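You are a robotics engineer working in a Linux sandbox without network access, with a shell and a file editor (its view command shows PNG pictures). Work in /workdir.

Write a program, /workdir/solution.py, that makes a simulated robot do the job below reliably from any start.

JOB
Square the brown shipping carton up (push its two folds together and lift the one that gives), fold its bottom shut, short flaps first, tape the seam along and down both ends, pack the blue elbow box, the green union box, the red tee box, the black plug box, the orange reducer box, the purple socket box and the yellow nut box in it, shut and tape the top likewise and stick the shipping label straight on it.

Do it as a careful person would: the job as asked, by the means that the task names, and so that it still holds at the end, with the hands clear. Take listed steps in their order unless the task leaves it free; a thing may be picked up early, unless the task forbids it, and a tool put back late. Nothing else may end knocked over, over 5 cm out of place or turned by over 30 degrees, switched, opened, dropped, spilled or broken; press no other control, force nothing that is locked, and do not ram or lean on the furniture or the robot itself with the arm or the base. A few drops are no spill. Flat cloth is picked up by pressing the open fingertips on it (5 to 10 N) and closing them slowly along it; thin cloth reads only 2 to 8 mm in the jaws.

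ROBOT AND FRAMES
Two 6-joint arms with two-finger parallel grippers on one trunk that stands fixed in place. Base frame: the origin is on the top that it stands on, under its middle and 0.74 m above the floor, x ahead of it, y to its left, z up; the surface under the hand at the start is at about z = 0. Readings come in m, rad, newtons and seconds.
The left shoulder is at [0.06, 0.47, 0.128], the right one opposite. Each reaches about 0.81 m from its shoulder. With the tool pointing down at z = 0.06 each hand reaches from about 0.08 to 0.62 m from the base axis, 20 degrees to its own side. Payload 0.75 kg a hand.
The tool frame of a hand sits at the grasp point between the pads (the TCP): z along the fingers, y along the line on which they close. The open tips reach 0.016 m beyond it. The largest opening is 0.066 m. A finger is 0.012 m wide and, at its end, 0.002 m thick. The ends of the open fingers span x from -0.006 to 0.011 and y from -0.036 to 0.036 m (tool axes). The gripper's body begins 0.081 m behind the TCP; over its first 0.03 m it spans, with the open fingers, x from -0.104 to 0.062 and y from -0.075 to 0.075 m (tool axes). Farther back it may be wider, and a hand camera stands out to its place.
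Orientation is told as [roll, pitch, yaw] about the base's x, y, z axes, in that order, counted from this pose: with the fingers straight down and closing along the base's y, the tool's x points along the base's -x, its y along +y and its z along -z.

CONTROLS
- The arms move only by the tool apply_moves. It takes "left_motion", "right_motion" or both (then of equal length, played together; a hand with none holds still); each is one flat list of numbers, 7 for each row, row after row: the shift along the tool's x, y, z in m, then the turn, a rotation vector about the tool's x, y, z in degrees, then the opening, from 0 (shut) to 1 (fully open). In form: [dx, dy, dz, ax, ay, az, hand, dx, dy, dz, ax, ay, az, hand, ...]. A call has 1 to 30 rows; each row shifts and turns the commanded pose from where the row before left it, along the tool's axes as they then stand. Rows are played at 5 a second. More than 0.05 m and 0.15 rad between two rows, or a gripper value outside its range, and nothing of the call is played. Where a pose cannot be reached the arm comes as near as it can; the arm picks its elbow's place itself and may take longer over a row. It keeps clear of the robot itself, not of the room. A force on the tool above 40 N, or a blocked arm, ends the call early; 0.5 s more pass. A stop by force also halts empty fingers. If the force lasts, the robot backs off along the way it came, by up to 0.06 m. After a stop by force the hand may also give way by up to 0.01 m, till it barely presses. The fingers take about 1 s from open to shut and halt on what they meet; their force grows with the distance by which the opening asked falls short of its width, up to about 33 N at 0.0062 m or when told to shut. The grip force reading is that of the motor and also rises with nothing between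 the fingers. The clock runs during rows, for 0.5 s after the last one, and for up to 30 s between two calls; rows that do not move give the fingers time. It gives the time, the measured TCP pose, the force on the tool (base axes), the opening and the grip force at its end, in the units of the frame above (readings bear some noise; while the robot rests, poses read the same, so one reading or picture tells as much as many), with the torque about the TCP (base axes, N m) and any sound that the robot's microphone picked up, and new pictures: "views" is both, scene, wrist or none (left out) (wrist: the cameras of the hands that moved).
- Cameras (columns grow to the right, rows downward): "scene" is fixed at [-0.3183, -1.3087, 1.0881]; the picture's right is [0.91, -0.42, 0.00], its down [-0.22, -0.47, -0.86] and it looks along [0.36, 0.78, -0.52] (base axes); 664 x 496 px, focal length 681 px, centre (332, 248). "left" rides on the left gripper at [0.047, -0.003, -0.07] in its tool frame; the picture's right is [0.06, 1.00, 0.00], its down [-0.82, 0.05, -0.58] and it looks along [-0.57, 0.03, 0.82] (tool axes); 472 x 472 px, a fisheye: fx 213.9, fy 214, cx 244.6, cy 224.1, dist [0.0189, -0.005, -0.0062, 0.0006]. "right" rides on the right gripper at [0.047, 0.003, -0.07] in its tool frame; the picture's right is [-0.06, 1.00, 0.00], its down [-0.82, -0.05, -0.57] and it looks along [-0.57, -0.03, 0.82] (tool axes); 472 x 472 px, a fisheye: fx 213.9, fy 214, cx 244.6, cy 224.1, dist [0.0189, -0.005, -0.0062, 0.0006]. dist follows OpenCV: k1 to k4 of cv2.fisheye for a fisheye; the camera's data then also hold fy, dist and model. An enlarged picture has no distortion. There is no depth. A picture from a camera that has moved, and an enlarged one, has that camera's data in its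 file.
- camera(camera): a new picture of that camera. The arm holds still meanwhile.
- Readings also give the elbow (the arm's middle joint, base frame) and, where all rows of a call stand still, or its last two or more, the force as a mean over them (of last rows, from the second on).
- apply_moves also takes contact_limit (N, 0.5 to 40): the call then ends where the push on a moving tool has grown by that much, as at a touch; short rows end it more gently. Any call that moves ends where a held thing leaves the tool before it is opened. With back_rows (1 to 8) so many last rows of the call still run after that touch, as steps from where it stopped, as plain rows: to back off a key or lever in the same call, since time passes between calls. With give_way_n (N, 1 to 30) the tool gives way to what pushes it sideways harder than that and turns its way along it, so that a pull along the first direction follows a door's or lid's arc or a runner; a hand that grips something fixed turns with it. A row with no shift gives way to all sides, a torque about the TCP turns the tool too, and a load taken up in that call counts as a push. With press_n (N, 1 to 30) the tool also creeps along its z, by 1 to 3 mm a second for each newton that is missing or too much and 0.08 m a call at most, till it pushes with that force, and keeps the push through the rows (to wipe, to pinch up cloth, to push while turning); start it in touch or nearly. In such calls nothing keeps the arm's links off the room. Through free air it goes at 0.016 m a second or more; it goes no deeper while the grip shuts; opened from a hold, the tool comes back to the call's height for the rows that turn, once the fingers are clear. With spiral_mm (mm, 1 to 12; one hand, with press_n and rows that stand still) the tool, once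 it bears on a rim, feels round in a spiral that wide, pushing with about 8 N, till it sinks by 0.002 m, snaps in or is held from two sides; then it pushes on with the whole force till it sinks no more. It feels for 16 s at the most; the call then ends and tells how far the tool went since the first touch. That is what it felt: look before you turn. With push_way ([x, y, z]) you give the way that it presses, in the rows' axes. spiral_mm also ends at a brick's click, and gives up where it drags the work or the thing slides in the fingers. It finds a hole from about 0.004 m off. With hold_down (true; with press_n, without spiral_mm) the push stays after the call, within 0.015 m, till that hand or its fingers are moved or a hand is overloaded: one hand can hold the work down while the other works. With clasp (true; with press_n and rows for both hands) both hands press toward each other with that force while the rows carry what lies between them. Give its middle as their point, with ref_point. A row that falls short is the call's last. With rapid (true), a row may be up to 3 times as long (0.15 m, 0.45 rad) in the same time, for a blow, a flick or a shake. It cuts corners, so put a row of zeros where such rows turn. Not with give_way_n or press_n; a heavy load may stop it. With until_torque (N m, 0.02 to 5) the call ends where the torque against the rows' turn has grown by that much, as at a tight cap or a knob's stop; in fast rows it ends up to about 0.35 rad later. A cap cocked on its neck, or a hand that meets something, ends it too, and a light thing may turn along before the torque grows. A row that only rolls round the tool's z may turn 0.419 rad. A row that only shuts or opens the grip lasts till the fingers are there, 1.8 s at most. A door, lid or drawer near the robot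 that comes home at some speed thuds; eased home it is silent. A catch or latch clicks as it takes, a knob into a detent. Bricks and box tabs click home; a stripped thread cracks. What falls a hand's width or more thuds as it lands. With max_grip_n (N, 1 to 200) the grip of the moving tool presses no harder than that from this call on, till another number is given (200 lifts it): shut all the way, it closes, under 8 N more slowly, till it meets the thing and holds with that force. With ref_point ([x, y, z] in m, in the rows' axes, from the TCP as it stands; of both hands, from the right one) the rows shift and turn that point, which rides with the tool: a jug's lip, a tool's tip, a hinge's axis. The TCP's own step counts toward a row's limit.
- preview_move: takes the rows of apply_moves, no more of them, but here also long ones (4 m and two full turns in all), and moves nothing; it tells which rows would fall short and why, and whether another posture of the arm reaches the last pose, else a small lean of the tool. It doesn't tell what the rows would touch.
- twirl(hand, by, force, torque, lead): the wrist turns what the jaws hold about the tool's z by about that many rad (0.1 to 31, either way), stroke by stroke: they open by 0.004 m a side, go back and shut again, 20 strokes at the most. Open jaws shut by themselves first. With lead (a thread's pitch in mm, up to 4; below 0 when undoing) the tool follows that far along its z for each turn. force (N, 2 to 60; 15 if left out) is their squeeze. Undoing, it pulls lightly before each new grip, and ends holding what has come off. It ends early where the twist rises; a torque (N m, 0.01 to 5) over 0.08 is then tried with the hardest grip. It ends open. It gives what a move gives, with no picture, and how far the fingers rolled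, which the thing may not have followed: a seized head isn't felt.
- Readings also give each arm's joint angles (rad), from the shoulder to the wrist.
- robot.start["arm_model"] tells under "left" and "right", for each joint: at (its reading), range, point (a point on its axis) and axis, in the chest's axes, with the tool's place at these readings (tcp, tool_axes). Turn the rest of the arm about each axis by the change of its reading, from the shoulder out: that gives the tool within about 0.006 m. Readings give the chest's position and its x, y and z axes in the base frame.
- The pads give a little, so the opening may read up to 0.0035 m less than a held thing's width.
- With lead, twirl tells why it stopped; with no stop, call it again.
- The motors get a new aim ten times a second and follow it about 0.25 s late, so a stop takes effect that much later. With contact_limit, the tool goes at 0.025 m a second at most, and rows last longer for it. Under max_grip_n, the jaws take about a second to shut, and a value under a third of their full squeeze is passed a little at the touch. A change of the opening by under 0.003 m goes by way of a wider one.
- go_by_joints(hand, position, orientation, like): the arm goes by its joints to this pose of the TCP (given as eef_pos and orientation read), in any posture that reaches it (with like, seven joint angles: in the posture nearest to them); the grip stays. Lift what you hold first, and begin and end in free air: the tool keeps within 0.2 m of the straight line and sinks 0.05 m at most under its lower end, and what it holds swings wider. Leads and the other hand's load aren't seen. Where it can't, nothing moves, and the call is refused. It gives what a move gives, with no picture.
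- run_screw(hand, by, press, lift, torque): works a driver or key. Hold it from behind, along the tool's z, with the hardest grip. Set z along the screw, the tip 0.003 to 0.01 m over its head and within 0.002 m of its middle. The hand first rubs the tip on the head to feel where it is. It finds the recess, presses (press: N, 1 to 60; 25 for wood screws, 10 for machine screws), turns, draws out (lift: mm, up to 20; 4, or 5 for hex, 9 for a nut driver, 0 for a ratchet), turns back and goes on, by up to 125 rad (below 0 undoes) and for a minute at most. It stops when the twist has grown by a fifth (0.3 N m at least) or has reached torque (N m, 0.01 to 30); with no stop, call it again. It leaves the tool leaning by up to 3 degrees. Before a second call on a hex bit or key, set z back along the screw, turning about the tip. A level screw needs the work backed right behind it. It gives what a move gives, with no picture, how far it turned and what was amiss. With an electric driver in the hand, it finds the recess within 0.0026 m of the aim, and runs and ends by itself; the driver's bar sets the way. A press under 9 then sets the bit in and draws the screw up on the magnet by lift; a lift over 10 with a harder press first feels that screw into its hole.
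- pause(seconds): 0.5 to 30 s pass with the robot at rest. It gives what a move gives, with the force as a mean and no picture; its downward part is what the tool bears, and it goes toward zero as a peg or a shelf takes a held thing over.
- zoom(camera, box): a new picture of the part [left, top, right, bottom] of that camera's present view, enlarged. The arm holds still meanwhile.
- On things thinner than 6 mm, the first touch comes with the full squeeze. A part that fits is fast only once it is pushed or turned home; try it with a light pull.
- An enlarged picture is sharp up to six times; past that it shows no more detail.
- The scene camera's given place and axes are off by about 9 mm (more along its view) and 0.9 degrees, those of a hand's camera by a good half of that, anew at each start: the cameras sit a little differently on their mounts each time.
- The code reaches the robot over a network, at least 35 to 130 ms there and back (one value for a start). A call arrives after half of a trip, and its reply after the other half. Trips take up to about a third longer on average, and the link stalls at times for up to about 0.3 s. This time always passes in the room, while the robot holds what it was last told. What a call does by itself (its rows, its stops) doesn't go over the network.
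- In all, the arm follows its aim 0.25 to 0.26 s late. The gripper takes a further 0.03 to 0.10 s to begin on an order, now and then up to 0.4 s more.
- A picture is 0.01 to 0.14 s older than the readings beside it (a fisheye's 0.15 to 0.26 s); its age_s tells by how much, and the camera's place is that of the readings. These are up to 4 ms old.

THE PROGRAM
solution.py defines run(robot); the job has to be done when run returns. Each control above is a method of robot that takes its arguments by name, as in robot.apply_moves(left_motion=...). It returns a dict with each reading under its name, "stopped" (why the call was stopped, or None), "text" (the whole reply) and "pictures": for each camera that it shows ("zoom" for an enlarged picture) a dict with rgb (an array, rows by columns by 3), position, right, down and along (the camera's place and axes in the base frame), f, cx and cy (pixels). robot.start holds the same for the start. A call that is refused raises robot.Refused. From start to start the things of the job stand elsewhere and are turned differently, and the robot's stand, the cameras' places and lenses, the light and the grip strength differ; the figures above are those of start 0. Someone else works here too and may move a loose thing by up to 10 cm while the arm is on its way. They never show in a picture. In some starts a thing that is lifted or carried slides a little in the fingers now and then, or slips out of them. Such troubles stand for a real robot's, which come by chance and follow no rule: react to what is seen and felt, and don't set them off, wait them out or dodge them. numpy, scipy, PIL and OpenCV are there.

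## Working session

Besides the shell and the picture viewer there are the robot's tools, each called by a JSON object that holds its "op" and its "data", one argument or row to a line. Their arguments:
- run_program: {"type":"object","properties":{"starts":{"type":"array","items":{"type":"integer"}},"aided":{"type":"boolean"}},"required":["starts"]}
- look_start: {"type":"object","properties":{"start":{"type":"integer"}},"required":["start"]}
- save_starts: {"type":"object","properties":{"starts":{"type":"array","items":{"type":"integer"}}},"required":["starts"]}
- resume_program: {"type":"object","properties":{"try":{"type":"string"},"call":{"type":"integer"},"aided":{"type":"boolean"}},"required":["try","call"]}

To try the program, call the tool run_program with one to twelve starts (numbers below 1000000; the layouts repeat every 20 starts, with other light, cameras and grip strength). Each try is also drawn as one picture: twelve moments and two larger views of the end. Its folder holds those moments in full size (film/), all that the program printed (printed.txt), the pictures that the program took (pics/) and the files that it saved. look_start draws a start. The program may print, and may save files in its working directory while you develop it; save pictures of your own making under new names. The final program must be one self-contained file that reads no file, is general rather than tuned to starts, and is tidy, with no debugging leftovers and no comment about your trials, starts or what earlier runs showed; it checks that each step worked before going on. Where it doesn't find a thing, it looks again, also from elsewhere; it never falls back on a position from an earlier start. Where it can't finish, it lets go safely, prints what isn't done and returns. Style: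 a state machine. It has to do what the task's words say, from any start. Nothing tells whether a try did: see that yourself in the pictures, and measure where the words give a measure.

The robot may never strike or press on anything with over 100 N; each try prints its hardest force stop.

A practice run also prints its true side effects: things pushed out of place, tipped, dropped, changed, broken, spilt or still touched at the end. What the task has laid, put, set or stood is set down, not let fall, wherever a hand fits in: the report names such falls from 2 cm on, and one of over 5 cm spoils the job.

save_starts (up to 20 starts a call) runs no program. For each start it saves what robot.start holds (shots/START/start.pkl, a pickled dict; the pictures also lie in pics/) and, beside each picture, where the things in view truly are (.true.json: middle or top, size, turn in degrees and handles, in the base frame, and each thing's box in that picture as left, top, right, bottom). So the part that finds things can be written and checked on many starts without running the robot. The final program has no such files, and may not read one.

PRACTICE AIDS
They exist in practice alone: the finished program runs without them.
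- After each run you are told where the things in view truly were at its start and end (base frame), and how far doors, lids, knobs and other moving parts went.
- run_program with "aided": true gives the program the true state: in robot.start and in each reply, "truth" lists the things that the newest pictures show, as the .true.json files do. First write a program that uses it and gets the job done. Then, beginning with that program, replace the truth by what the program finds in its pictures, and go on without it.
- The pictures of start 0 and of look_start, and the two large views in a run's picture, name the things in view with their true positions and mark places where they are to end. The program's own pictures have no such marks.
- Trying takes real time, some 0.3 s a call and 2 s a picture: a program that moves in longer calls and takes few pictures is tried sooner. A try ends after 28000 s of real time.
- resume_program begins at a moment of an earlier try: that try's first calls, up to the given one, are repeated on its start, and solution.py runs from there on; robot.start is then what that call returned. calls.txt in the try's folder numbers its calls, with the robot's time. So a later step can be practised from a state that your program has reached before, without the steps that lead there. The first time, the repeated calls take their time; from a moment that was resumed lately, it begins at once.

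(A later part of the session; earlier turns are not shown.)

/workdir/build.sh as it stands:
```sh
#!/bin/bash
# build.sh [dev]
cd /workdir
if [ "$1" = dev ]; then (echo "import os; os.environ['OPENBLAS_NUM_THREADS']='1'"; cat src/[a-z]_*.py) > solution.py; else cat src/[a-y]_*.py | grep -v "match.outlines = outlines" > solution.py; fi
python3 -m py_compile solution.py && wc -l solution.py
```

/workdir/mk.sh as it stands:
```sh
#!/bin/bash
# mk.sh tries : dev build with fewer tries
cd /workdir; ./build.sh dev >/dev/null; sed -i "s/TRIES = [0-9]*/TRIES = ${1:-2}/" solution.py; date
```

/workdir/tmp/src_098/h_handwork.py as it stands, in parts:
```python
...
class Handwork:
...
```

View /workdir/tmp/m1.png

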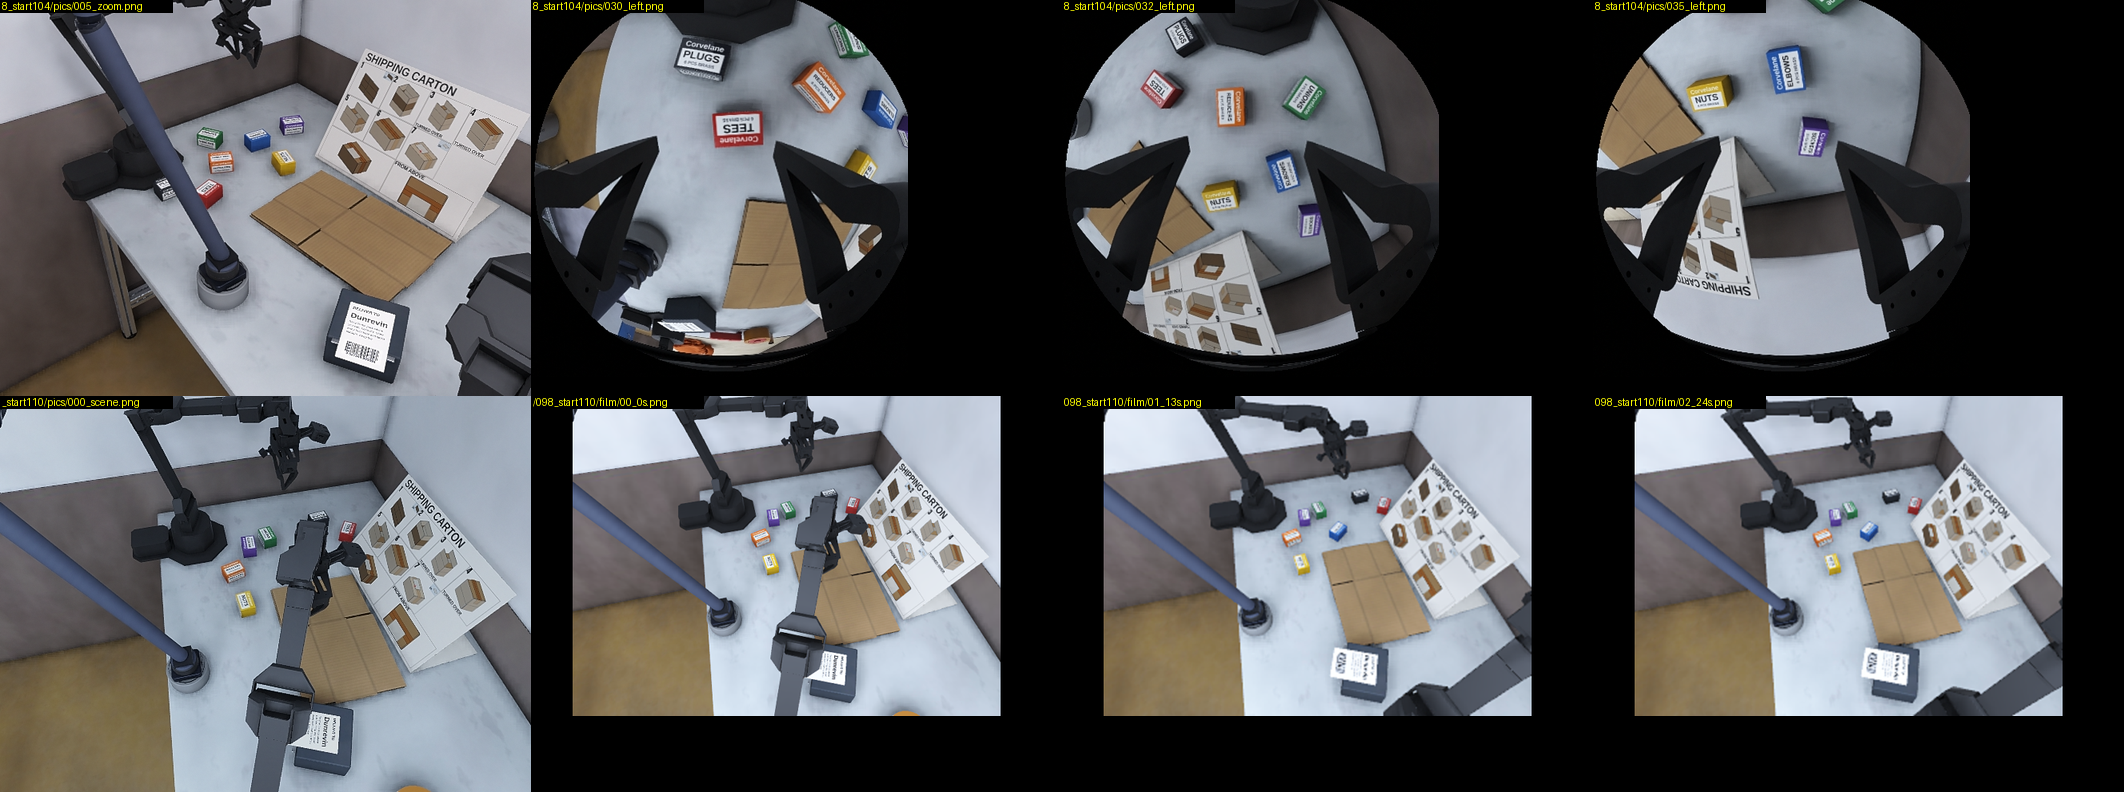

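```bash
cd /workdir; echo '{"truth":0,"snap":[],"stop":["stand_up"],"jolt":1,"seed":1,"cap":60}' > tmp/cfg.json; cat > dev/extra.py <<'EOF'
if D.start == 111: D.cfg['cap'] = 270
def _nosearch(self, name): print('search', name); raise SystemError('stop')
if D.start == 104: Handwork.search = _nosearch
EOF
./mk.sh 5
```

```text
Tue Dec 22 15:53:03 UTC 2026
```

{"op": "run_program", "data": {
  "starts": [104,110,111],
  "aided": true
}}

```text
start 104: the program ran to its end; ended at 109 s after 49 calls; force stops 0; side effects: none; picture: runs/099_start104/film.png
truly, at the start (base frame, m): brown shipping carton middle [0.308, 0.052, 0.002], turned -83.0 degrees; blue elbow box middle [0.357, 0.365, 0.018], turned 173.0 degrees; brown shipping carton inside top [0.263, 0.047, 0.079], turned -83.0 degrees; green union box middle [0.259, 0.45, 0.018], turned -59.0 degrees; red tee box middle [0.125, 0.249, 0.018], turned -162.0 degrees; black plug box middle [0.062, 0.328, 0.018], turned -2.0 degrees; orange reducer box middle [0.221, 0.338, 0.018], turned -26.0 degrees; purple socket box middle [0.484, 0.371, 0.018], turned -23.0 degrees; yellow nut box middle [0.349, 0.243, 0.018], turned 74.0 degrees; shipping label middle [0.102, -0.268, 0.075], turned -58.0 degrees; red tape gun middle [0.375, -0.471, 0.029], turned -7.0 degrees; label feeder middle [0.124, -0.254, 0.038], turned -58.0 degrees; brown shipping carton right wall middle [0.329, -0.132, 0.004], turned to 2.0 degrees (shut 90.0, open 0.0); brown shipping carton right top flap middle [0.413, -0.122, 0.004], turned to -0.0 degrees (shut 90.0, open 0.0); brown shipping carton right bottom flap middle [0.245, -0.141, 0.004], turned to -0.0 degrees (shut 90.0, open 0.0); brown shipping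 carton back wall middle [0.325, -0.097, 0.011], turned to 178.0 degrees (shut 90.0, open 0.0)
truly, at the end (base frame, m): brown shipping carton middle [0.308, 0.052, 0.002], turned -83.0 degrees; blue elbow box middle [0.357, 0.365, 0.018], turned 173.0 degrees; brown shipping carton inside top [0.263, 0.047, 0.079], turned -83.0 degrees; green union box middle [0.259, 0.45, 0.018], turned -59.0 degrees; red tee box middle [0.125, 0.249, 0.018], turned -162.0 degrees; black plug box middle [0.062, 0.328, 0.018], turned -2.0 degrees; orange reducer box middle [0.221, 0.338, 0.018], turned -26.0 degrees; purple socket box middle [0.484, 0.371, 0.018], turned -23.0 degrees; yellow nut box middle [0.349, 0.243, 0.018], turned 74.0 degrees; shipping label middle [0.102, -0.268, 0.075], turned -58.0 degrees; red tape gun middle [0.375, -0.471, 0.029], turned -7.0 degrees; label feeder middle [0.124, -0.254, 0.038], turned -58.0 degrees; brown shipping carton right wall middle [0.329, -0.132, 0.004], turned to 2.0 degrees (shut 90.0, open 0.0); brown shipping carton right top flap middle [0.413, -0.122, 0.004], turned to -0.0 degrees (shut 90.0, open 0.0); brown shipping carton right bottom flap middle [0.245, -0.141, 0.004], turned to -0.0 degrees (shut 90.0, open 0.0); brown shipping carton back wall middle [0.325, -0.097, 0.011], turned to 178.0 degrees (shut 90.0, open 0.0)
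truly, parts that move: brown shipping carton right wall turns from 90 (shut) to 0 (open) degrees: 2 at the start, 2 to 2 on the way, 2 at the end; brown shipping carton right top flap turns from 90 (shut) to 0 (open) degrees: -0 at the start, -0 to -0 on the way, -0 at the end; brown shipping carton right bottom flap turns from 90 (shut) to 0 (open) degrees: -0 at the start, -0 to -0 on the way, -0 at the end; brown shipping carton back wall turns from 90 (shut) to 0 (open) degrees: 178 at the start, 178 to 178 on the way, 178 at the end; brown shipping carton left top flap turns from 90 (shut) to 0 (open) degrees: 0 at the start, 0 to 0 on the way, 0 at the end; brown shipping carton left wall turns from 90 (shut) to 0 (open) degrees: 2 at the start, 2 to 2 on the way, 2 at the end; brown shipping carton left bottom flap turns from 90 (shut) to 0 (open) degrees: 0 at the start, 0 to 0 on the way, 0 at the end; brown shipping carton front bottom flap turns from 90 (shut) to 0 (open) degrees: 0 at the start, 0 to 0 on the way, 0 at the end
search green
CRASH SystemError('stop')

start 110: the program ran to its end; ended at 51 s after 30 calls; force stops 0; side effects: none; picture: runs/099_start110/film.png
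truly, at the start (base frame, m): brown shipping carton middle [0.381, 0.106, 0.002], turned -90.0 degrees; blue elbow box middle [0.335, 0.287, 0.018], turned -140.0 degrees; brown shipping carton inside top [0.336, 0.106, 0.079], turned -90.0 degrees; green union box middle [0.29, 0.414, 0.018], turned -81.0 degrees; red tee box middle [0.549, 0.378, 0.018], turned -123.0 degrees; black plug box middle [0.473, 0.454, 0.018], turned -174.0 degrees; orange reducer box middle [0.16, 0.297, 0.018], turned 15.0 degrees; purple socket box middle [0.225, 0.388, 0.018], turned 87.0 degrees; yellow nut box middle [0.174, 0.169, 0.018], turned -85.0 degrees; shipping label middle [0.243, -0.218, 0.075], turned -113.0 degrees; brown shipping carton back bottom flap middle [0.291, -0.043, 0.011], turned to 0.0 degrees (shut 90.0, open 0.0); brown shipping carton back wall middle [0.38, -0.044, 0.011], turned to 178.0 degrees (shut 90.0, open 0.0); brown shipping carton front bottom flap middle [0.292, 0.107, 0.002], turned to 0.0 degrees (shut 90.0, open 0.0); brown shipping carton left bottom flap middle [0.296, 0.142, 0.008], turned to 0.0 degrees (shut 90.0, open 0.0); brown shipping carton right wall middle [0.38, -0.079, 0.004], turned to 2.0 degrees (shut 90.0, open 0.0); brown shipping carton left wall middle [0.381, 0.141, 0.008], turned to 2.0 degrees (shut 90.0, open 0.0)
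truly, at the end (base frame, m): brown shipping carton middle [0.381, 0.106, 0.002], turned -90.0 degrees; blue elbow box middle [0.335, 0.287, 0.018], turned -140.0 degrees; brown shipping carton inside top [0.336, 0.106, 0.079], turned -90.0 degrees; green union box middle [0.29, 0.414, 0.018], turned -81.0 degrees; red tee box middle [0.549, 0.378, 0.018], turned -123.0 degrees; black plug box middle [0.473, 0.454, 0.018], turned -174.0 degrees; orange reducer box middle [0.16, 0.297, 0.018], turned 15.0 degrees; purple socket box middle [0.225, 0.388, 0.018], turned 87.0 degrees; yellow nut box middle [0.174, 0.169, 0.018], turned -85.0 degrees; shipping label middle [0.243, -0.218, 0.075], turned -113.0 degrees; brown shipping carton left wall middle [0.381, 0.141, 0.008], turned to 2.0 degrees (shut 90.0, open 0.0); brown shipping carton left bottom flap middle [0.296, 0.142, 0.008], turned to 0.0 degrees (shut 90.0, open 0.0); brown shipping carton left top flap middle [0.466, 0.141, 0.008], turned to 0.0 degrees (shut 90.0, open 0.0); brown shipping carton front bottom flap middle [0.292, 0.107, 0.002], turned to 0.0 degrees (shut 90.0, open 0.0); brown shipping carton front top flap middle [0.469, 0.106, 0.002], turned to 0.0 degrees (shut 90.0, open 0.0); red tape gun middle [0.361, -0.424, 0.029], turned 5.0 degrees
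truly, parts that move: brown shipping carton back bottom flap turns from 90 (shut) to 0 (open) degrees: 0 at the start, 0 to 0 on the way, 0 at the end; brown shipping carton back wall turns from 90 (shut) to 0 (open) degrees: 178 at the start, 178 to 178 on the way, 178 at the end; brown shipping carton front bottom flap turns from 90 (shut) to 0 (open) degrees: 0 at the start, 0 to 0 on the way, 0 at the end; brown shipping carton left bottom flap turns from 90 (shut) to 0 (open) degrees: 0 at the start, 0 to 0 on the way, 0 at the end; brown shipping carton right wall turns from 90 (shut) to 0 (open) degrees: 2 at the start, 2 to 2 on the way, 2 at the end; brown shipping carton left wall turns from 90 (shut) to 0 (open) degrees: 2 at the start, 2 to 2 on the way, 2 at the end; brown shipping carton left top flap turns from 90 (shut) to 0 (open) degrees: 0 at the start, 0 to 0 on the way, 0 at the end; brown shipping carton back top flap turns from 90 (shut) to 0 (open) degrees: 0 at the start, 0 to 0 on the way, 0 at the end
survey: an arm met something on its way
survey: an arm met something on its way
survey: an arm met something on its way
survey: an arm met something on its way
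survey: an arm met something on its way
Not done: square the carton, fold the bottom, tape the bottom, pack the boxes, fold the top, tape the top, stick the label on straight and flat

start 111: the program ran to its end; ended at 213 s after 138 calls; force stops 0; side effects: none; picture: runs/099_start111/film.png
truly, at the start (base frame, m): brown shipping carton middle [0.348, 0.081, 0.002], turned -84.0 degrees; blue elbow box middle [0.357, 0.284, 0.018], turned -81.0 degrees; brown shipping carton inside top [0.303, 0.077, 0.079], turned -84.0 degrees; green union box middle [0.266, 0.449, 0.018], turned -173.0 degrees; red tee box middle [0.135, 0.048, 0.018], turned 167.0 degrees; black plug box middle [0.233, 0.343, 0.018], turned 175.0 degrees; orange reducer box middle [0.547, 0.212, 0.018], turned -9.0 degrees; purple socket box middle [0.142, 0.165, 0.018], turned 52.0 degrees; yellow nut box middle [0.454, 0.305, 0.018], turned 163.0 degrees; shipping label middle [0.372, -0.276, 0.075], turned -101.0 degrees; red tape gun middle [0.455, -0.487, 0.029], turned 1.0 degrees; label feeder middle [0.398, -0.281, 0.038], turned -101.0 degrees; brown shipping carton left top flap middle [0.429, 0.125, 0.008], turned to 0.0 degrees (shut 90.0, open 0.0); brown shipping carton left wall middle [0.344, 0.116, 0.008], turned to 2.0 degrees (shut 90.0, open 0.0); brown shipping carton left bottom flap middle [0.26, 0.108, 0.008], turned to 0.0 degrees (shut 90.0, open 0.0); brown shipping carton front top flap middle [0.436, 0.09, 0.002], turned to 0.0 degrees (shut 90.0, open 0.0)
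truly, at the end (base frame, m): brown shipping carton middle [0.325, 0.082, 0.002], turned -77.0 degrees; blue elbow box middle [0.338, 0.353, 0.018], turned -31.0 degrees; brown shipping carton inside top [0.281, 0.072, 0.079], turned -77.0 degrees; green union box middle [0.266, 0.449, 0.018], turned -173.0 degrees; red tee box middle [0.092, 0.09, 0.018], turned 179.0 degrees; black plug box middle [0.233, 0.343, 0.018], turned 175.0 degrees; orange reducer box middle [0.547, 0.212, 0.018], turned -9.0 degrees; purple socket box middle [0.125, 0.178, 0.018], turned 89.0 degrees; yellow nut box middle [0.454, 0.305, 0.018], turned 163.0 degrees; shipping label middle [0.372, -0.276, 0.075], turned -101.0 degrees; brown shipping carton back bottom flap middle [0.272, -0.084, 0.011], turned to 0.0 degrees (shut 90.0, open 0.0); brown shipping carton left bottom flap middle [0.234, 0.097, 0.008], turned to 0.0 degrees (shut 90.0, open 0.0); brown shipping carton right bottom flap middle [0.283, -0.118, 0.004], turned to -0.0 degrees (shut 90.0, open 0.0); brown shipping carton front bottom flap middle [0.238, 0.062, 0.002], turned to 0.0 degrees (shut 90.0, open 0.0); brown shipping carton left wall middle [0.317, 0.116, 0.008], turned to 2.0 degrees (shut 90.0, open 0.0); brown shipping carton back wall middle [0.358, -0.064, 0.011], turned to 178.0 degrees (shut 90.0, open 0.0)
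truly, parts that move: brown shipping carton left top flap turns from 90 (shut) to 0 (open) degrees: 0 at the start, 0 to 0 on the way, 0 at the end; brown shipping carton left wall turns from 90 (shut) to 0 (open) degrees: 2 at the start, 2 to 2 on the way, 2 at the end; brown shipping carton left bottom flap turns from 90 (shut) to 0 (open) degrees: 0 at the start, 0 to 0 on the way, 0 at the end; brown shipping carton front top flap turns from 90 (shut) to 0 (open) degrees: 0 at the start, 0 to 0 on the way, 0 at the end; brown shipping carton right bottom flap turns from 90 (shut) to 0 (open) degrees: -0 at the start, -0 to -0 on the way, -0 at the end; brown shipping carton right wall turns from 90 (shut) to 0 (open) degrees: 2 at the start, 2 to 2 on the way, 2 at the end; brown shipping carton front bottom flap turns from 90 (shut) to 0 (open) degrees: 0 at the start, 0 to 0 on the way, 0 at the end; brown shipping carton back wall turns from 90 (shut) to 0 (open) degrees: 178 at the start, 178 to 178 on the way, 178 at the end
Not done: square the carton, fold the bottom, tape the bottom, pack the boxes, fold the top, tape the top, stick the label on straight and flat
```

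```bash
cd /workdir; grep "found\|look" runs/099_start104/log.txt | cut -c1-130 | head -22; echo; head -12 runs/099_start110/log.txt | cut -c1-420; grep -c STOP runs/099_start110/log.txt; echo; grep "=====\|place\|leaflet\|feeder\|wall\|TROUB" runs/099_start111/log.txt | cut -c1-160; grep -A12 "===== square" runs/099_start111/log.txt | grep "go" | cut -c1-200; sed -n 1,175p src/k_squaring.py
```

```text
#5 t5    found carton [302 -33   6] [-81.  90.  -0.]
#5 t5    found feeder [ 116 -261   36] [-57.  -0.  -0.]
#5 t5    found leaflet [441  14   0] [ 3. -0. 30.]
#5 t5    found blue [337 346  18] [167.  -0.   0.]
#5 t5    found black [239 426  18] [302.  -0.   0.]
#5 t5    found yellow [331 227  18] [70. -0.  0.]
#7 t9 look l 0.1s car 109/109 
#7 t9    found gun [ 372 -495   29] [-6. -0. -0.]
#9 t16 look l 0.1s car 103/107 gun 28/32[,5,-20,0] fee 8/16 
#12 t24 look l 0.1s car 95/96 gun 30/31[,7,-14,0] fee 24/36 
#14 t30 look l 0.2s car 102/104 gun 30/35[,6,-11,0] UNSURE ['feeder']
#17 t42 look l 0.2s car 102/105 UNSURE ['feeder']
#20 t51 look l 0.1s car 92/92 UNSURE ['feeder']
#23 t58 look l 0.1s car 59/59 fee 18/30 bla 9/10[196,123,0] 
#23 t58    found red [126 252  18] [18. -0.  0.]
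#23 t58    found orange [221 340  18] [155.   0.   0.]
#25 t61    found black [262 453  18] [300.   0.   0.]
#25 t61 look l 0.3s car 35/36 bla 29/41[199,126,0] 
#25 t61    found purple [486 378  18] [158.  -0.  -0.]
#27 t63 look l 0.1s car 37/38 
#30 t68    found feeder [ 150 -241   36] [-69.   0.  -0.]
#30 t68 look r 0.3s car 84/93 yel 6/10 

#0 t0 ===== survey cpu 0 pics 0 real 0
#4 t7     apply_moves STOP stopped in row 14 (right hand): the arm was blocked; the commanded pose is now the measured one stopped in row 14 (right hand): the arm was blocked; the commanded pose is now the measured one
#5 t8 TROUBLE run_plan:1425 < <genexpr>:1407 < travel:1407 < rest:1802 < survey:1980 < do_survey:3391 :: an arm met something on its way
#5 t8 ===== recover cpu 1 pics 0 real 10
#5 t8 ===== survey cpu 1 pics 0 real 10
#8 t14     apply_moves STOP stopped in row 12 (right hand): the arm was blocked; the commanded pose is now the measured one stopped in row 12 (right hand): the arm was blocked; the commanded pose is now the measured one
#9 t14 TROUBLE run_plan:1425 < <genexpr>:1407 < travel:1407 < rest:1802 < survey:1980 < do_survey:3391 :: an arm met something on its way
#9 t14 ===== recover cpu 1 pics 0 real 18
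#10 t16      l[-1 -1  3] w66 
#10 t16 ===== survey cpu 1 pics 0 real 20
#13 t22     apply_moves STOP stopped in row 12 (right hand): the arm was blocked; the commanded pose is now the measured one stopped in row 12 (right hand): the arm was blocked; the commanded pose is now the measured one
#14 t22 TROUBLE run_plan:1425 < <genexpr>:1407 < travel:1407 < rest:1802 < survey:1980 < do_survey:3391 :: an arm met something on its way
6

#0 t0 ===== survey cpu 1 pics 0 real 0
#5 t4    found feeder [ 403 -256   37] [-100.    0.    0.]
#13 t25    found leaflet [524 -57   0] [ 1.  0. 30.]
#23 t52    wall [0.665 0.585]
#25 t56    wall [0.665 0.59 ]
#27 t57    wall [0.665 0.588]
#30 t62 look r 0.2s red 6/8[,9,11,0] rf 31/56 UNSURE ['feeder']
#32 t68 look r 0.3s  UNSURE ['carton', 'feeder']
#34 t73 look r 0.5s bla 2/9[,2,18,0] UNSURE ['carton', 'feeder']
#37 t83 look r 0.2s gun 8/15 UNSURE ['carton', 'feeder']
#39 t88 look r 0.5s  UNSURE ['carton', 'feeder']
#41 t96 look r 0.5s fee 0/13 UNSURE ['carton', 'feeder']
#43 t101 look r 0.1s car 0/11 rf 11/56 UNSURE ['carton', 'feeder']
#45 t103 look r 0.2s car 0/8 rf 28/56 UNSURE ['carton', 'feeder', 'gun']
#47 t105 ===== make_room cpu 10 pics 19 real 150
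#47 t105    place ('fold', 'tape') [  0.33  -0.04 -50.  ] [0.79, 0.96] 1.0s
#47 t105    flat place [  0.364   0.024 -82.948] [   0.3     0.02 -100.  ]
#91 t157    flat place [  0.357   0.023 -77.793] [   0.3     0.02 -100.  ]
#108 t177    flat place [  0.35    0.025 -76.075] [   0.3     0.02 -100.  ]
#138 t213    flat place [  0.349   0.025 -76.036] [   0.3     0.02 -100.  ]
#138 t213 ===== square cpu 20 pics 52 real 338
# ---------------------------------------------------------------- squaring the carton up

FLAT_LENGTH, FLAT_DEPTH = LENGTH + WIDTH, 2 * ON_FLAPS
STILL_FLAT, HALF_OPEN, RAISED, OVERFOLD, SQUARE_ENOUGH = 8, 42, 80, 55, 75
POP_FORCE, WRIST_YIELD, SLIDING_LAG = 23.0, 0.45, 0.009


def placed(points, place):
    """Points of the carton's frame, for a place (x, y, azimuth in degrees)."""
    return points @ turn(2, place[2] * DEG).T + [place[0], place[1], 0]


def place_of(state):
    return np.array([state[0], state[1], state[3] / DEG])


def tipped(flat, angle):
    """The state of the flat carton with its right fold lifted, but not opened."""
    state = flat.copy()
    state[[2, 5]] += FLAT_LENGTH / 2 * np.sin(angle * DEG), -angle * DEG
    return state


def standing_carton(place, upright, long=0, short=0, skew=np.pi / 2):
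    """The state of the carton on its shut bottom, or else bottom up on its straight top flaps."""
    return np.r_[place[:2], ON_BOTTOM if upright else ON_FLAPS, place[2] * DEG, 0, 0, skew,
                 np.array([long, short] * 2 + [90 * upright] * 4) * DEG]


def carton_noise(shift=0.0, yaw=0.0, skew=0.0, upper=(0, 0, 0, 0), tilt=0.0, lift=0.0):
    return np.r_[shift, shift, lift, np.array([yaw, tilt, tilt, skew, *upper]) * DEG]


class Squaring(Carrying):
    def obstacles(self):
        return self.belief.solids([n for n in ("feeder", "leaflet", "gun") if n in self.belief
                                   and n not in self.belief.holder]) + FIXTURES

    def work_plots(self):
        return [plot(np.r_[self.goal_place[:2], 0], (self.goal_place[2] + turned) * DEG, 0.36, 0.2)
                for turned in (0, 45, 90, 135)]

    def flat_plots(self, place):
        """The bench that is needed for sliding the flat carton to a place and for the left hand beside it."""
        start = place_of(self.belief["carton"])
        stops = [start + t * (place - start) for t in (0.25, 0.6, 1)]
        plots = [plot(np.r_[stop[:2], 0], stop[2] * DEG, FLAT_LENGTH + 0.012, FLAT_DEPTH + 0.012) for stop in stops]
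        return plots + [plot(placed(-(FLAT_LENGTH / 2 + 0.06) * X, place), place[2] * DEG, 0.13, 0.05)]

    def flat_place(self):
        """Where the flat carton is best opened: near where it lies, with room for both hands at its folds."""
        belief, obstacles = self.belief, self.obstacles()
        start, outline = place_of(belief["carton"]), rim(FLAT_LENGTH, FLAT_DEPTH, 0.008)
        boxes = np.array([belief.pose(name)[0] for name in BOXES])
        now = gaps_to(placed(outline, start), obstacles).min()
        ranked = []
        grid = itertools.product((0.27, 0.3, 0.33), np.arange(0, 0.25, 0.02), range(-110, -69, 10))
        for place in [start, *map(np.array, grid)]:
            gaps = [gaps_to(placed(outline, start + t * (place - start)), obstacles).min() for t in (0.2, 0.5, 1)]
            beside = gaps_to(placed(np.array([[FLAT_LENGTH / 2 + 0.08, 0, 0.05]]), place), obstacles)[0]
            if min(gaps) > min(now, 0.008) - 0.002 and gaps[2] > 0.012 and beside > 0.03:
                moved = norm((place - start) / [0.2, 0.2, 50])
                ranked.append((moved + 0.5 * (moved > 0) + 0.25 * (gaps_to(boxes, self.flat_plots(place)) < 0.03).sum(), place))
        best = None
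        for cost, place in sorted(ranked, key=lambda r: r[0])[:120]:
            if best is not None and cost > best[0]:
                break
            flat = lying_carton(place, place[2] * DEG, FOLDED_FLAT)
            opened = lying_carton(placed(-WIDTH / 2 * X, place), place[2] * DEG, 85 * DEG)
            score = self.score(lambda h, *v: self.squaring(h, *v, flat), self.FLIPS, ("carton", *BOXES))
            if score < 0:
                continue
            cost += 2.5 * (max(0, 0.75 - score) + np.clip(0.6 - self.ease_of_standing_up(opened), 0, 0.5))
            if best is None or cost < best[0]:
                best = cost, place
        if best is None:
            raise Trouble("there is no room to open the carton")
        return best[1]

    def sliding(self, hand, lean, roll, goal, lag):
        start = place_of(self.belief["carton"])

        def at(t, z):
            place = start + t * (goal - start)
            R = turn(2, place[2] * DEG) @ turn(1, -lean * SIDE[hand] * DEG) @ turn(2, roll * DEG) @ FINGERS_DOWN
            return tip_pose(placed(np.array([-0.105 * SIDE[hand], 0, z]), place), R, 0.03)

        top, beyond = 2 * CARD + 0.001, 1 + lag / max(0.005, norm((goal - start) * [1, 1, 0.105 * DEG]))
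        return {"hover": [at(0, 0.08)], "down": [at(0, 0.03), at(0, top)],
                "slide": [at(t, top) for t in (0.5, beyond, 1)], "leave": [at(1, 0.08)]}

    def slide_flat(self, goal, lag):
        """Drag the flat carton with both hands' fingertips pressed on it; they overshoot by as much as it will lag."""
        arms = self.arms
        variants = [(abs(lean - 15) / 100, lean, roll, goal, lag) for lean in (15, 0, 25) for roll in (0, 180, 90, -90)]
        script = self.prepare("carton", self.sliding, dict.fromkeys(HANDS, variants))
        script.run("down")
        self.bear_down(HANDS, 0.0035)
        sunk = {h: arms.pose(h).p[2] - script.stages[h]["down"][-1].p[2] for h in HANDS}
        state = self.belief["carton"]
        way = norm(goal[:2] - state[:2])
        self.belief.loosen("carton", carton_noise(0.005 + 0.1 * way, 3))
        state[[0, 1, 3]] = goal * [1, 1, DEG]
        arms.follow(step=0.01, **{h: [shifted(pose, sunk[h] * Z) for pose in script.stages[h]["slide"]] for h in HANDS})
        script.run("leave", step=0.025)
        self.inspect("carton")

    def make_room(self):
        """Carry boxes aside and slide the flat carton to where both of its folds can be reached."""
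        for slides_left in (3, 2, 1, 0):
            goal = self.flat_place()
            self.clear_boxes(self.flat_plots(goal) + self.work_plots())
            if not slides_left or norm((place_of(self.belief["carton"]) - goal) / [0.01, 0.008, 4]) < 1:
                return
            self.slide_flat(goal, SLIDING_LAG + 0.004 * (3 - slides_left))

    FLIPS = dict.fromkeys(HANDS, [(0, False), (0, True)])

    def squaring(self, hand, flip, state=None, bench=0.0):
        """The left fingertips stand as a stop at one fold; the right ones push the other fold and lift it."""
        state = self.belief["carton"] if state is None else state
        u = heading(state[3] / DEG)
        left_fold = state[:3] * FLAT - (LENGTH + WIDTH * np.cos(state[SKEW])) / 2 * u + bench * Z
        pivot = left_fold + (LENGTH - 0.007) * u
        R = rolled(frame(heading(state[3] / DEG + 90 - 90 * SIDE[hand], 55), -u), flip)

        def at(origin, along, z):
            return tip_pose(origin + along * u + z * Z, R, 0.0)

        def arc(radius, angles):
            return [at(pivot, radius * np.cos(a * DEG), radius * np.sin(a * DEG)) for a in angles]

        if hand == "left":
            over = arc(LENGTH + 0.001, 180 - np.linspace(0, OVERFOLD, 9))
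            return {"hover": [at(left_fold, -0.012, 0.07)], "down": [at(left_fold, -0.008, 0.02), at(left_fold, -0.008, 0.0)],
                    "over": over[1:-1], "farther": over[-1:], "back": over[-2::-1],
                    "leave": [at(left_fold, -0.035, 0.07), at(left_fold, -0.03, 0.15)]}
        fold, skew = pivot + WIDTH * np.cos(state[SKEW]) * u, state[SKEW] / DEG
        lifting = arc(0.143, np.linspace(max(30, skew - 12), RAISED, 5))
        on_edge, on_wall = lifting[-1], arc(0.128, [RAISED])[0]
        hover, *down = at(fold, 0.025, 0.07), at(fold, 0.025, 0.02), at(fold, 0.025, 0.0)
        if skew > HALF_OPEN:
            hover, down = shifted(lifting[0], 0.06 * u + 0.04 * Z), [shifted(lifting[0], 0.02 * u)]
        return {"hover": [hover], "down": down,
                "pop": [at(fold, -0.012, 0.013), at(fold, -0.018, 0.053)][:2 * (skew < STILL_FLAT)],
                "raise": lifting, "prop": [shifted(on_wall, 0.05 * u), on_wall], "over": [], "farther": [], "back": [],
                "away": [shifted(on_edge, 0.015 * Z), shifted(on_edge, 0.05 * u + 0.015 * Z)],
                "leave": [shifted(on_edge, 0.06 * u + 0.04 * Z)]}

    def expect_lying(self, left_fold, skew, doubt):
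        """The carton lies on its front wall, opened to about this angle."""
        belief = self.belief
        yaw = belief["carton"][3]

        def state(angle):
            return lying_carton(left_fold + (LENGTH + WIDTH * np.cos(angle * DEG)) / 2 * heading(yaw / DEG), yaw, angle * DEG)

        belief.set("carton", state(skew), np.r_[carton_noise(0.004, 2, 0.5, [0.5] * 4, 0.3, 0.001), np.full(4, 0.01)])
        belief.stretch("carton", (state(skew + doubt) - state(skew - doubt)) / 2)
        self.eyes.doubts = [state(angle) for angle in (2, 25, 50, RAISED)]
        return state

    def pop(self, left_fold):
        """Feel for the right fold, push it toward the left one and lift it, at one height after another."""
        arms, u = self.arms, heading(self.belief["carton"][3] / DEG)
        origin = arms.pose("right").p + arms.held_back("right")[2] * Z

        def move(*places):
            arms.follow(step=0.005, right=[Pose(origin - along * u + z * Z) for along, z in places])
            return arms.held_back("right")

        free = move((0.004, 0.011), (0.008, 0.008)) @ u
        for touch in np.arange(0.012, 0.042, 0.004):
            yielded = move((touch, 0.008)) @ u - free
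            if yielded > 0.003:
```

```bash
cd /workdir; ls; wc -l src/*.py; cat src/i_survey.py
```

```text
__pycache__
build.sh
dev
mk.sh
pics
runs
shots
solution.py
src
start0
tmp
   114 src/a_geometry.py
   118 src/b_arm.py
   189 src/c_things.py
   170 src/d_belief.py
   407 src/e_view.py
   450 src/f_arms.py
   273 src/g_eyes.py
   204 src/h_handwork.py
    83 src/i_survey.py
   234 src/j_boxes.py
   271 src/k_squaring.py
   220 src/l_flaps.py
   283 src/m_tape.py
   145 src/n_turning.py
    86 src/o_packing.py
   118 src/p_label.py
   259 src/y_job.py
   199 src/z_dev.py
  3823 total
# ---------------------------------------------------------------- the first look round

WANTED = ("carton", "gun", "feeder", "leaflet", *BOXES)


class Surveying(Handwork):
    """Finds all the things, and learns the arms' reading errors by viewing them from varied postures."""

    def find_missing(self, view):
        for name in WANTED:
            if name not in self.belief or name in self.eyes.unsure:
                self.eyes.seek(name, [view])

    def take_stock(self, camera):
        view = self.eyes.look(camera)
        if "carton" not in self.belief:
            self.eyes.seek("carton", [view])
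        over_bench = camera in HANDS and self.belief.tool(camera)[1][2, 2] < -0.85
        if "carton" in self.belief:
            self.eyes.study([view], fingers=over_bench)
        self.find_missing(view)
        return view

    def find_side_wall(self, view):
        """The left elbow may swing out as far as the foot of the wall, where the bright bench ends."""
        across = np.arange(0.5, 0.76, 0.002)
        pixels = view.pixels(np.array([[(x, y, 0) for y in across] for x in np.linspace(0.2, 0.6, 11)]))
        bright = view.sample(pixels).mean(axis=2) > 0.55
        ends = [np.flatnonzero(row[:-12] & ~np.convolve(row, np.ones(12), "valid")[1:].astype(bool) & shown[12:])
                for row, shown in zip(bright, view.shows(pixels))]
        feet = np.array([across[end[0]] for end in ends if len(end)])
        if len(feet) >= 6 and (np.abs(feet - np.median(feet)) < 0.008).sum() >= 6:
            self.arms.walls[1] = np.median(feet) - 0.002

    def varied_postures(self, hand, target, count):
        """Postures that all show a point and differ as much as possible, in a short order."""
        rng, bearing = self.arms.rng, azimuth_of(target - SHOULDER[hand])
        options = [(0, [vantage(target + rng.uniform(-0.06, 0.06, 3) * FLAT, bearing + rng.uniform(-80, 80),
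                                rng.uniform(32, 80), rng.uniform(0.24, 0.32), rng.uniform(-150, 150))]) for _ in range(150)]
        usable = [c.start for c in self.arms.rate(hand, options, Room(self.arms, hand), 2 * len(options)) if c.score > 0.85]
        picked = [self.arms.posture(hand)]
        weights = np.array([2.5, 2.5, 2, 0.8, 1.3, 0.5])
        for _ in range(min(count, len(usable))):
            picked.append(max(usable, key=lambda q: min(norm(weights * (q - other)) for other in picked)))
        tours = ([picked[0], *order, picked[0]] for order in itertools.permutations(picked[1:]))
        return min(tours, key=lambda tour: np.abs(np.diff(tour, axis=0)).max(axis=1).sum())[1:-1]

    def survey(self):
        arms, belief, eyes = self.arms, self.belief, self.eyes
        for camera in ("scene", *HANDS):
            eyes.view(camera, self.robot.start["pictures"][camera])
        arms.keep_out = [fixture((0.4, 0, 0), (0.7, 1.4, 0.2)), fixture((0.58, 0.03, 0.15), (0.2, 0.6, 0.3))]
        self.open_to(dict.fromkeys(HANDS, FULL_OPENING))
        self.rest(*HANDS)
        self.find_missing(eyes.close_up(BENCH_MIDDLE, 0.45))
        for hand in HANDS:
            for attempt in range(4):
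                middle = belief["carton"][:3] * FLAT if "carton" in belief else BENCH_MIDDLE
                self.face(middle + 0.06 * SIDE[hand] * Y, [hand], attempt, pitch=75)
                self.take_stock(hand)
                if "carton" in belief and "carton" not in eyes.unsure:
                    break
            else:
                raise Trouble("the carton is not to be seen")
            for q in self.varied_postures(hand, belief["carton"][:3] * FLAT, 5):
                try:
                    arms.travel(**{hand: q})
                except NoPath:
                    continue
                self.take_stock(hand)
            for x, y in ((0.1, 0.26), (0.25, 0.36), (0.44, 0.33))[hand == "right":]:
                self.face(np.array([x, y * SIDE[hand], 0]), [hand], pitch=75)
                view = self.take_stock(hand)
                if hand == "left":
                    self.find_side_wall(view)
            self.rest(hand)
        eyes.study([eyes.close_up(BENCH_MIDDLE, 0.4)])
        for name in WANTED:
            if name not in belief and not self.search(name) and name != "leaflet":
                raise Trouble(f"the {name} is not to be seen")
        arms.keep_out = [] if "leaflet" in belief else arms.keep_out[1:]
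```

```bash
cd /workdir; cat src/y_job.py
```

```text
# ---------------------------------------------------------------- the job

class Job(Labelling):
    """A state machine: each state does one step, checks it, and names the next state."""

    TRIES = 5
    ROUNDS = collections.defaultdict(lambda: 8, fold=24, recover=60)

    def __init__(self, robot):
        super().__init__(robot)
        self.state = self.resumed = "survey"
        self.failures, self.rounds, self.jams = (collections.Counter() for _ in range(3))
        self.side, self.taped, self.dropped = "bottom", set(), set()
        self.packed, self.goal_place = self.eyes.stowed, WORK_PLACE
        self.gun_home = self.gun_left_at = None
        self.cramped, self.edge_hop = False, 0.011
        self.open_steps = ["square the carton", "fold the bottom", "tape the bottom", "pack the boxes",
                           "fold the top", "tape the top", "stick the label on straight and flat"]

    def tick_off(self, step):
        if step in self.open_steps:
            self.open_steps.remove(step)

    def do_survey(self):
        self.survey()
        return "make_room"

    def do_make_room(self):
        self.goal_place = self.choose_place(("fold", "tape"), False)
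        self.make_room()
        return "square"

    def do_square(self):
        if self.belief["carton"][SKEW] < SQUARE_ENOUGH * DEG:
            self.square()
        return "stand_up"

    def do_stand_up(self):
        if abs(self.belief["carton"][4]) > 10 * DEG:
            self.suit_lying_carton()
            self.stand_up()
        self.tick_off("square the carton")
        return "fold"

    def do_fold(self):
        if self.folded():
            self.tick_off(f"fold the {self.side}")
            self.suit_carton_to("tape")
            return "take_gun"
        self.suit_carton_to("fold", "tape")
        self.fold_next()
        return "fold"

    def do_take_gun(self):
        self.pick_gun()
        return "tape"

    def do_tape(self):
        if "gun" not in self.belief.holder:
            return "take_gun"
        self.tape()
        self.taped.add(self.side)
        return "return_gun"

    def do_return_gun(self):
        if "gun" not in self.belief.holder:
            self.pick_gun()
        self.put_gun_back()
        return "leave_gun" if self.gun_is_home() or self.rounds[self.task()] > 2 else "return_gun"

    def do_right_gun(self):
        if "gun" in self.eyes.unsure:
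            self.arms.pause(2)
            self.seen("gun", "scene")
        self.inspect("gun", ["right"])
        if self.gun_is_home() or self.rounds[self.task()] > 6:
            return "leave_gun"
        self.shift_gun()
        return "right_gun"

    def do_leave_gun(self):
        p, G = self.belief.pose("gun")
        if self.eyes.gun_fallen and "gun" not in self.eyes.unsure and G[2, 2] > 0.96:
            self.belief.set("gun", [*p[:2], GUN_WIDTH / 2, azimuth_of(G[:, 0]) * DEG, 0, 0], JUST_FOUND)
            self.eyes.gun_fallen = False
            if self.side in self.taped and not self.gun_is_home():
                return "return_gun"
        return "check_tape" if self.side in self.taped else "give_up" if self.eyes.gun_fallen else "fold"

    def do_check_tape(self):
        if self.tape_holds():
            self.tick_off(f"tape the {self.side}")
        elif self.failures[self.task()] < 2:
            self.taped.discard(self.side)
            self.eyes.sealed = False
            raise Trouble("the tape has gaps", then="fold")
        return "turn_over" if self.side == "bottom" else "take_label"

    def do_turn_over(self):
        if not self.upright():
            self.suit_carton_to("turn")
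            self.goal_place = self.choose_place(("fold", "tape", "pack"), True, (1, -1))
            self.carry_carton(self.goal_place, (1, -1))
            return "turn_over"
        self.side, self.eyes.sealed = "top", False
        self.eyes.floors = (0, CARTON_FLOOR, CARTON_FLOOR + BOX_SIZE[2])
        return "splay"

    def do_splay(self):
        self.suit_carton_to("fold", "tape", "pack")
        self.bend_long(-85, SPLAYED, hold=10)
        if self.folds()[0].max() > -30:
            raise Trouble("the long flaps do not stay open")
        self.rest("right")
        return "pack"

    def do_pack(self):
        name = next((name for name in BOXES if name not in self.packed), None)
        if name is None:
            self.tick_off("pack the boxes")
            self.belief.absent.update(BOXES)
            return "fold"
        if not self.in_carton(name):
            self.pack_box(name)
        if self.in_carton(name):
            self.packed.append(name)
        return "pack"

    def do_reopen(self):
        """The left hand has found no way into the carton: see to its flaps and its place anew."""
        if self.belief.held_by("left"):
            self.park_box(self.belief.held_by("left"), self.carton_plots())
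        self.expect_flaps(SPLAYED, SPLAYED, 0, doubt=10)
        self.inspect("carton")
        self.suit_carton_to("pack", "fold")
        return "splay"

    def do_take_label(self):
        self.pick_label()
        return "stick_label"

    def do_stick_label(self):
        if "label" in self.belief.holder:
            self.stick_label()
        return "smooth_label"

    def do_smooth_label(self):
        if "label" in self.eyes.unsure:
            self.inspect("label")
        self.smooth_label()
        askew, lifted = self.label_faults()
        if lifted > 0.005 and self.rounds[self.task()] < 3:
            return "smooth_label"
        if askew < 8 and lifted < 0.008:
            self.tick_off("stick the label on straight and flat")
        return "finish"

    def do_finish(self):
        self.rest(*HANDS)
        return "done"

    def do_recover(self):
        """Get the hands clear after trouble, and doubt what they may have pushed."""
        if "carton" in self.belief:
            self.belief.loosen("carton", carton_noise(0.005, 3))
            self.eyes.unsure.add("carton")
        for h in HANDS:
            if not self.belief.held_by(h) and self.arms.width(h) > self.arms.opening[h] + 0.0015:
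                self.arms.grip(**{h: min(FULL_OPENING, self.arms.width(h) + 0.015)})
        for h in HANDS:
            if Room(self.arms, h).gaps(self.arms.posture(h))[0] < 0.03:
                self.withdraw(h)
        return self.resumed

    def do_give_up(self):
        """Lay down what the hands hold, and take them away."""
        for hand in HANDS:
            with contextlib.suppress(Trouble, self.robot.Refused):
                if self.belief.held_by(hand) == "gun":
                    self.put_gun_back()
                elif self.belief.held_by(hand) in BOXES:
                    self.park_box(self.belief.held_by(hand), self.carton_plots())
            with contextlib.suppress(Trouble, self.robot.Refused):
                if self.belief.held_by(hand):
                    self.lay_down(self.belief.held_by(hand), hand)
        for hand in HANDS:
            with contextlib.suppress(Trouble, self.robot.Refused):
                self.rest(hand)
        return "done"

    def task(self):
        return self.state, self.side, len(self.packed)

    def lose(self, name):
        """A thing has fallen; it may lie anywhere, any way up."""
        self.belief.let_go(name, JUST_FOUND)
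        self.belief[name][2] = min(self.belief[name][2], 0.03)
        self.dropped.add(name)
        self.eyes.unsure.add(name)
        self.eyes.tumbled.add(name)
        self.eyes.gun_fallen |= name == "gun"

    def after(self, trouble):
        """The state that follows trouble."""
        print(f"{self.state}: {trouble}")
        if isinstance(trouble, Slipped):
            self.lose(trouble.name)
        if self.state in ("take_gun", "return_gun") and "gun" in self.eyes.unsure - set(self.belief.holder) and self.gun_home:
            self.eyes.gun_fallen = True
        if self.state == "recover":
            return self.resumed
        self.cramped = isinstance(trouble, NoWay) and self.state in ("fold", "splay", "tape")
        self.failures[self.task()] += 1
        if not isinstance(trouble, (NoWay, Slipped)):
            self.arms.shun_postures()
        if self.failures[self.task()] < {"fold": 2 * self.TRIES, "right_gun": 3}.get(self.state, self.TRIES):
            self.resumed = self.retry_from(trouble)
        elif self.state in ("right_gun", "return_gun") and "gun" not in self.belief.holder:
            self.resumed = "leave_gun"
        else:
            self.resumed = "give_up"
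        return "recover"

    def retry_from(self, trouble):
        no_way = isinstance(trouble, NoWay)
        if self.state in ("take_gun", "tape", "return_gun") and self.eyes.gun_fallen:
            return "right_gun"
        if self.state == "tape" and "gun" in self.belief.holder:
            return "return_gun"
        if self.state == "square" and no_way and self.belief["carton"][SKEW] < STILL_FLAT * DEG:
            return "make_room"
        if self.state == "pack" and no_way and self.belief.held_by("left"):
            return "reopen"
        return getattr(trouble, "then", None) or self.state

    def step(self):
        self.rounds[self.task()] += 1
        if self.rounds[self.task()] > self.ROUNDS[self.state]:
            self.state = "give_up"
        try:
            if "carton" in self.eyes.unsure and self.state not in ("survey", "recover", "return_gun", "give_up"):
                self.inspect("carton", [h for h in HANDS if not self.belief.held_by(h)], self.eyes.doubts)
            following = getattr(self, "do_" + self.state)()
            if self.state != "recover":
                self.arms.shunned.clear()
            self.state = following
        except (Trouble, self.robot.Refused, np.linalg.LinAlgError) as trouble:
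            self.state = self.after(trouble)

    def run(self):
        while self.state != "done":
            self.step()
        if self.gun_home and not self.gun_is_home():
            self.open_steps.append("put the tape gun back")
        print("Not done: " + ", ".join(self.open_steps) if self.open_steps else "The carton is packed, sealed and labelled.")


def run(robot):
    Job(robot).run()
```

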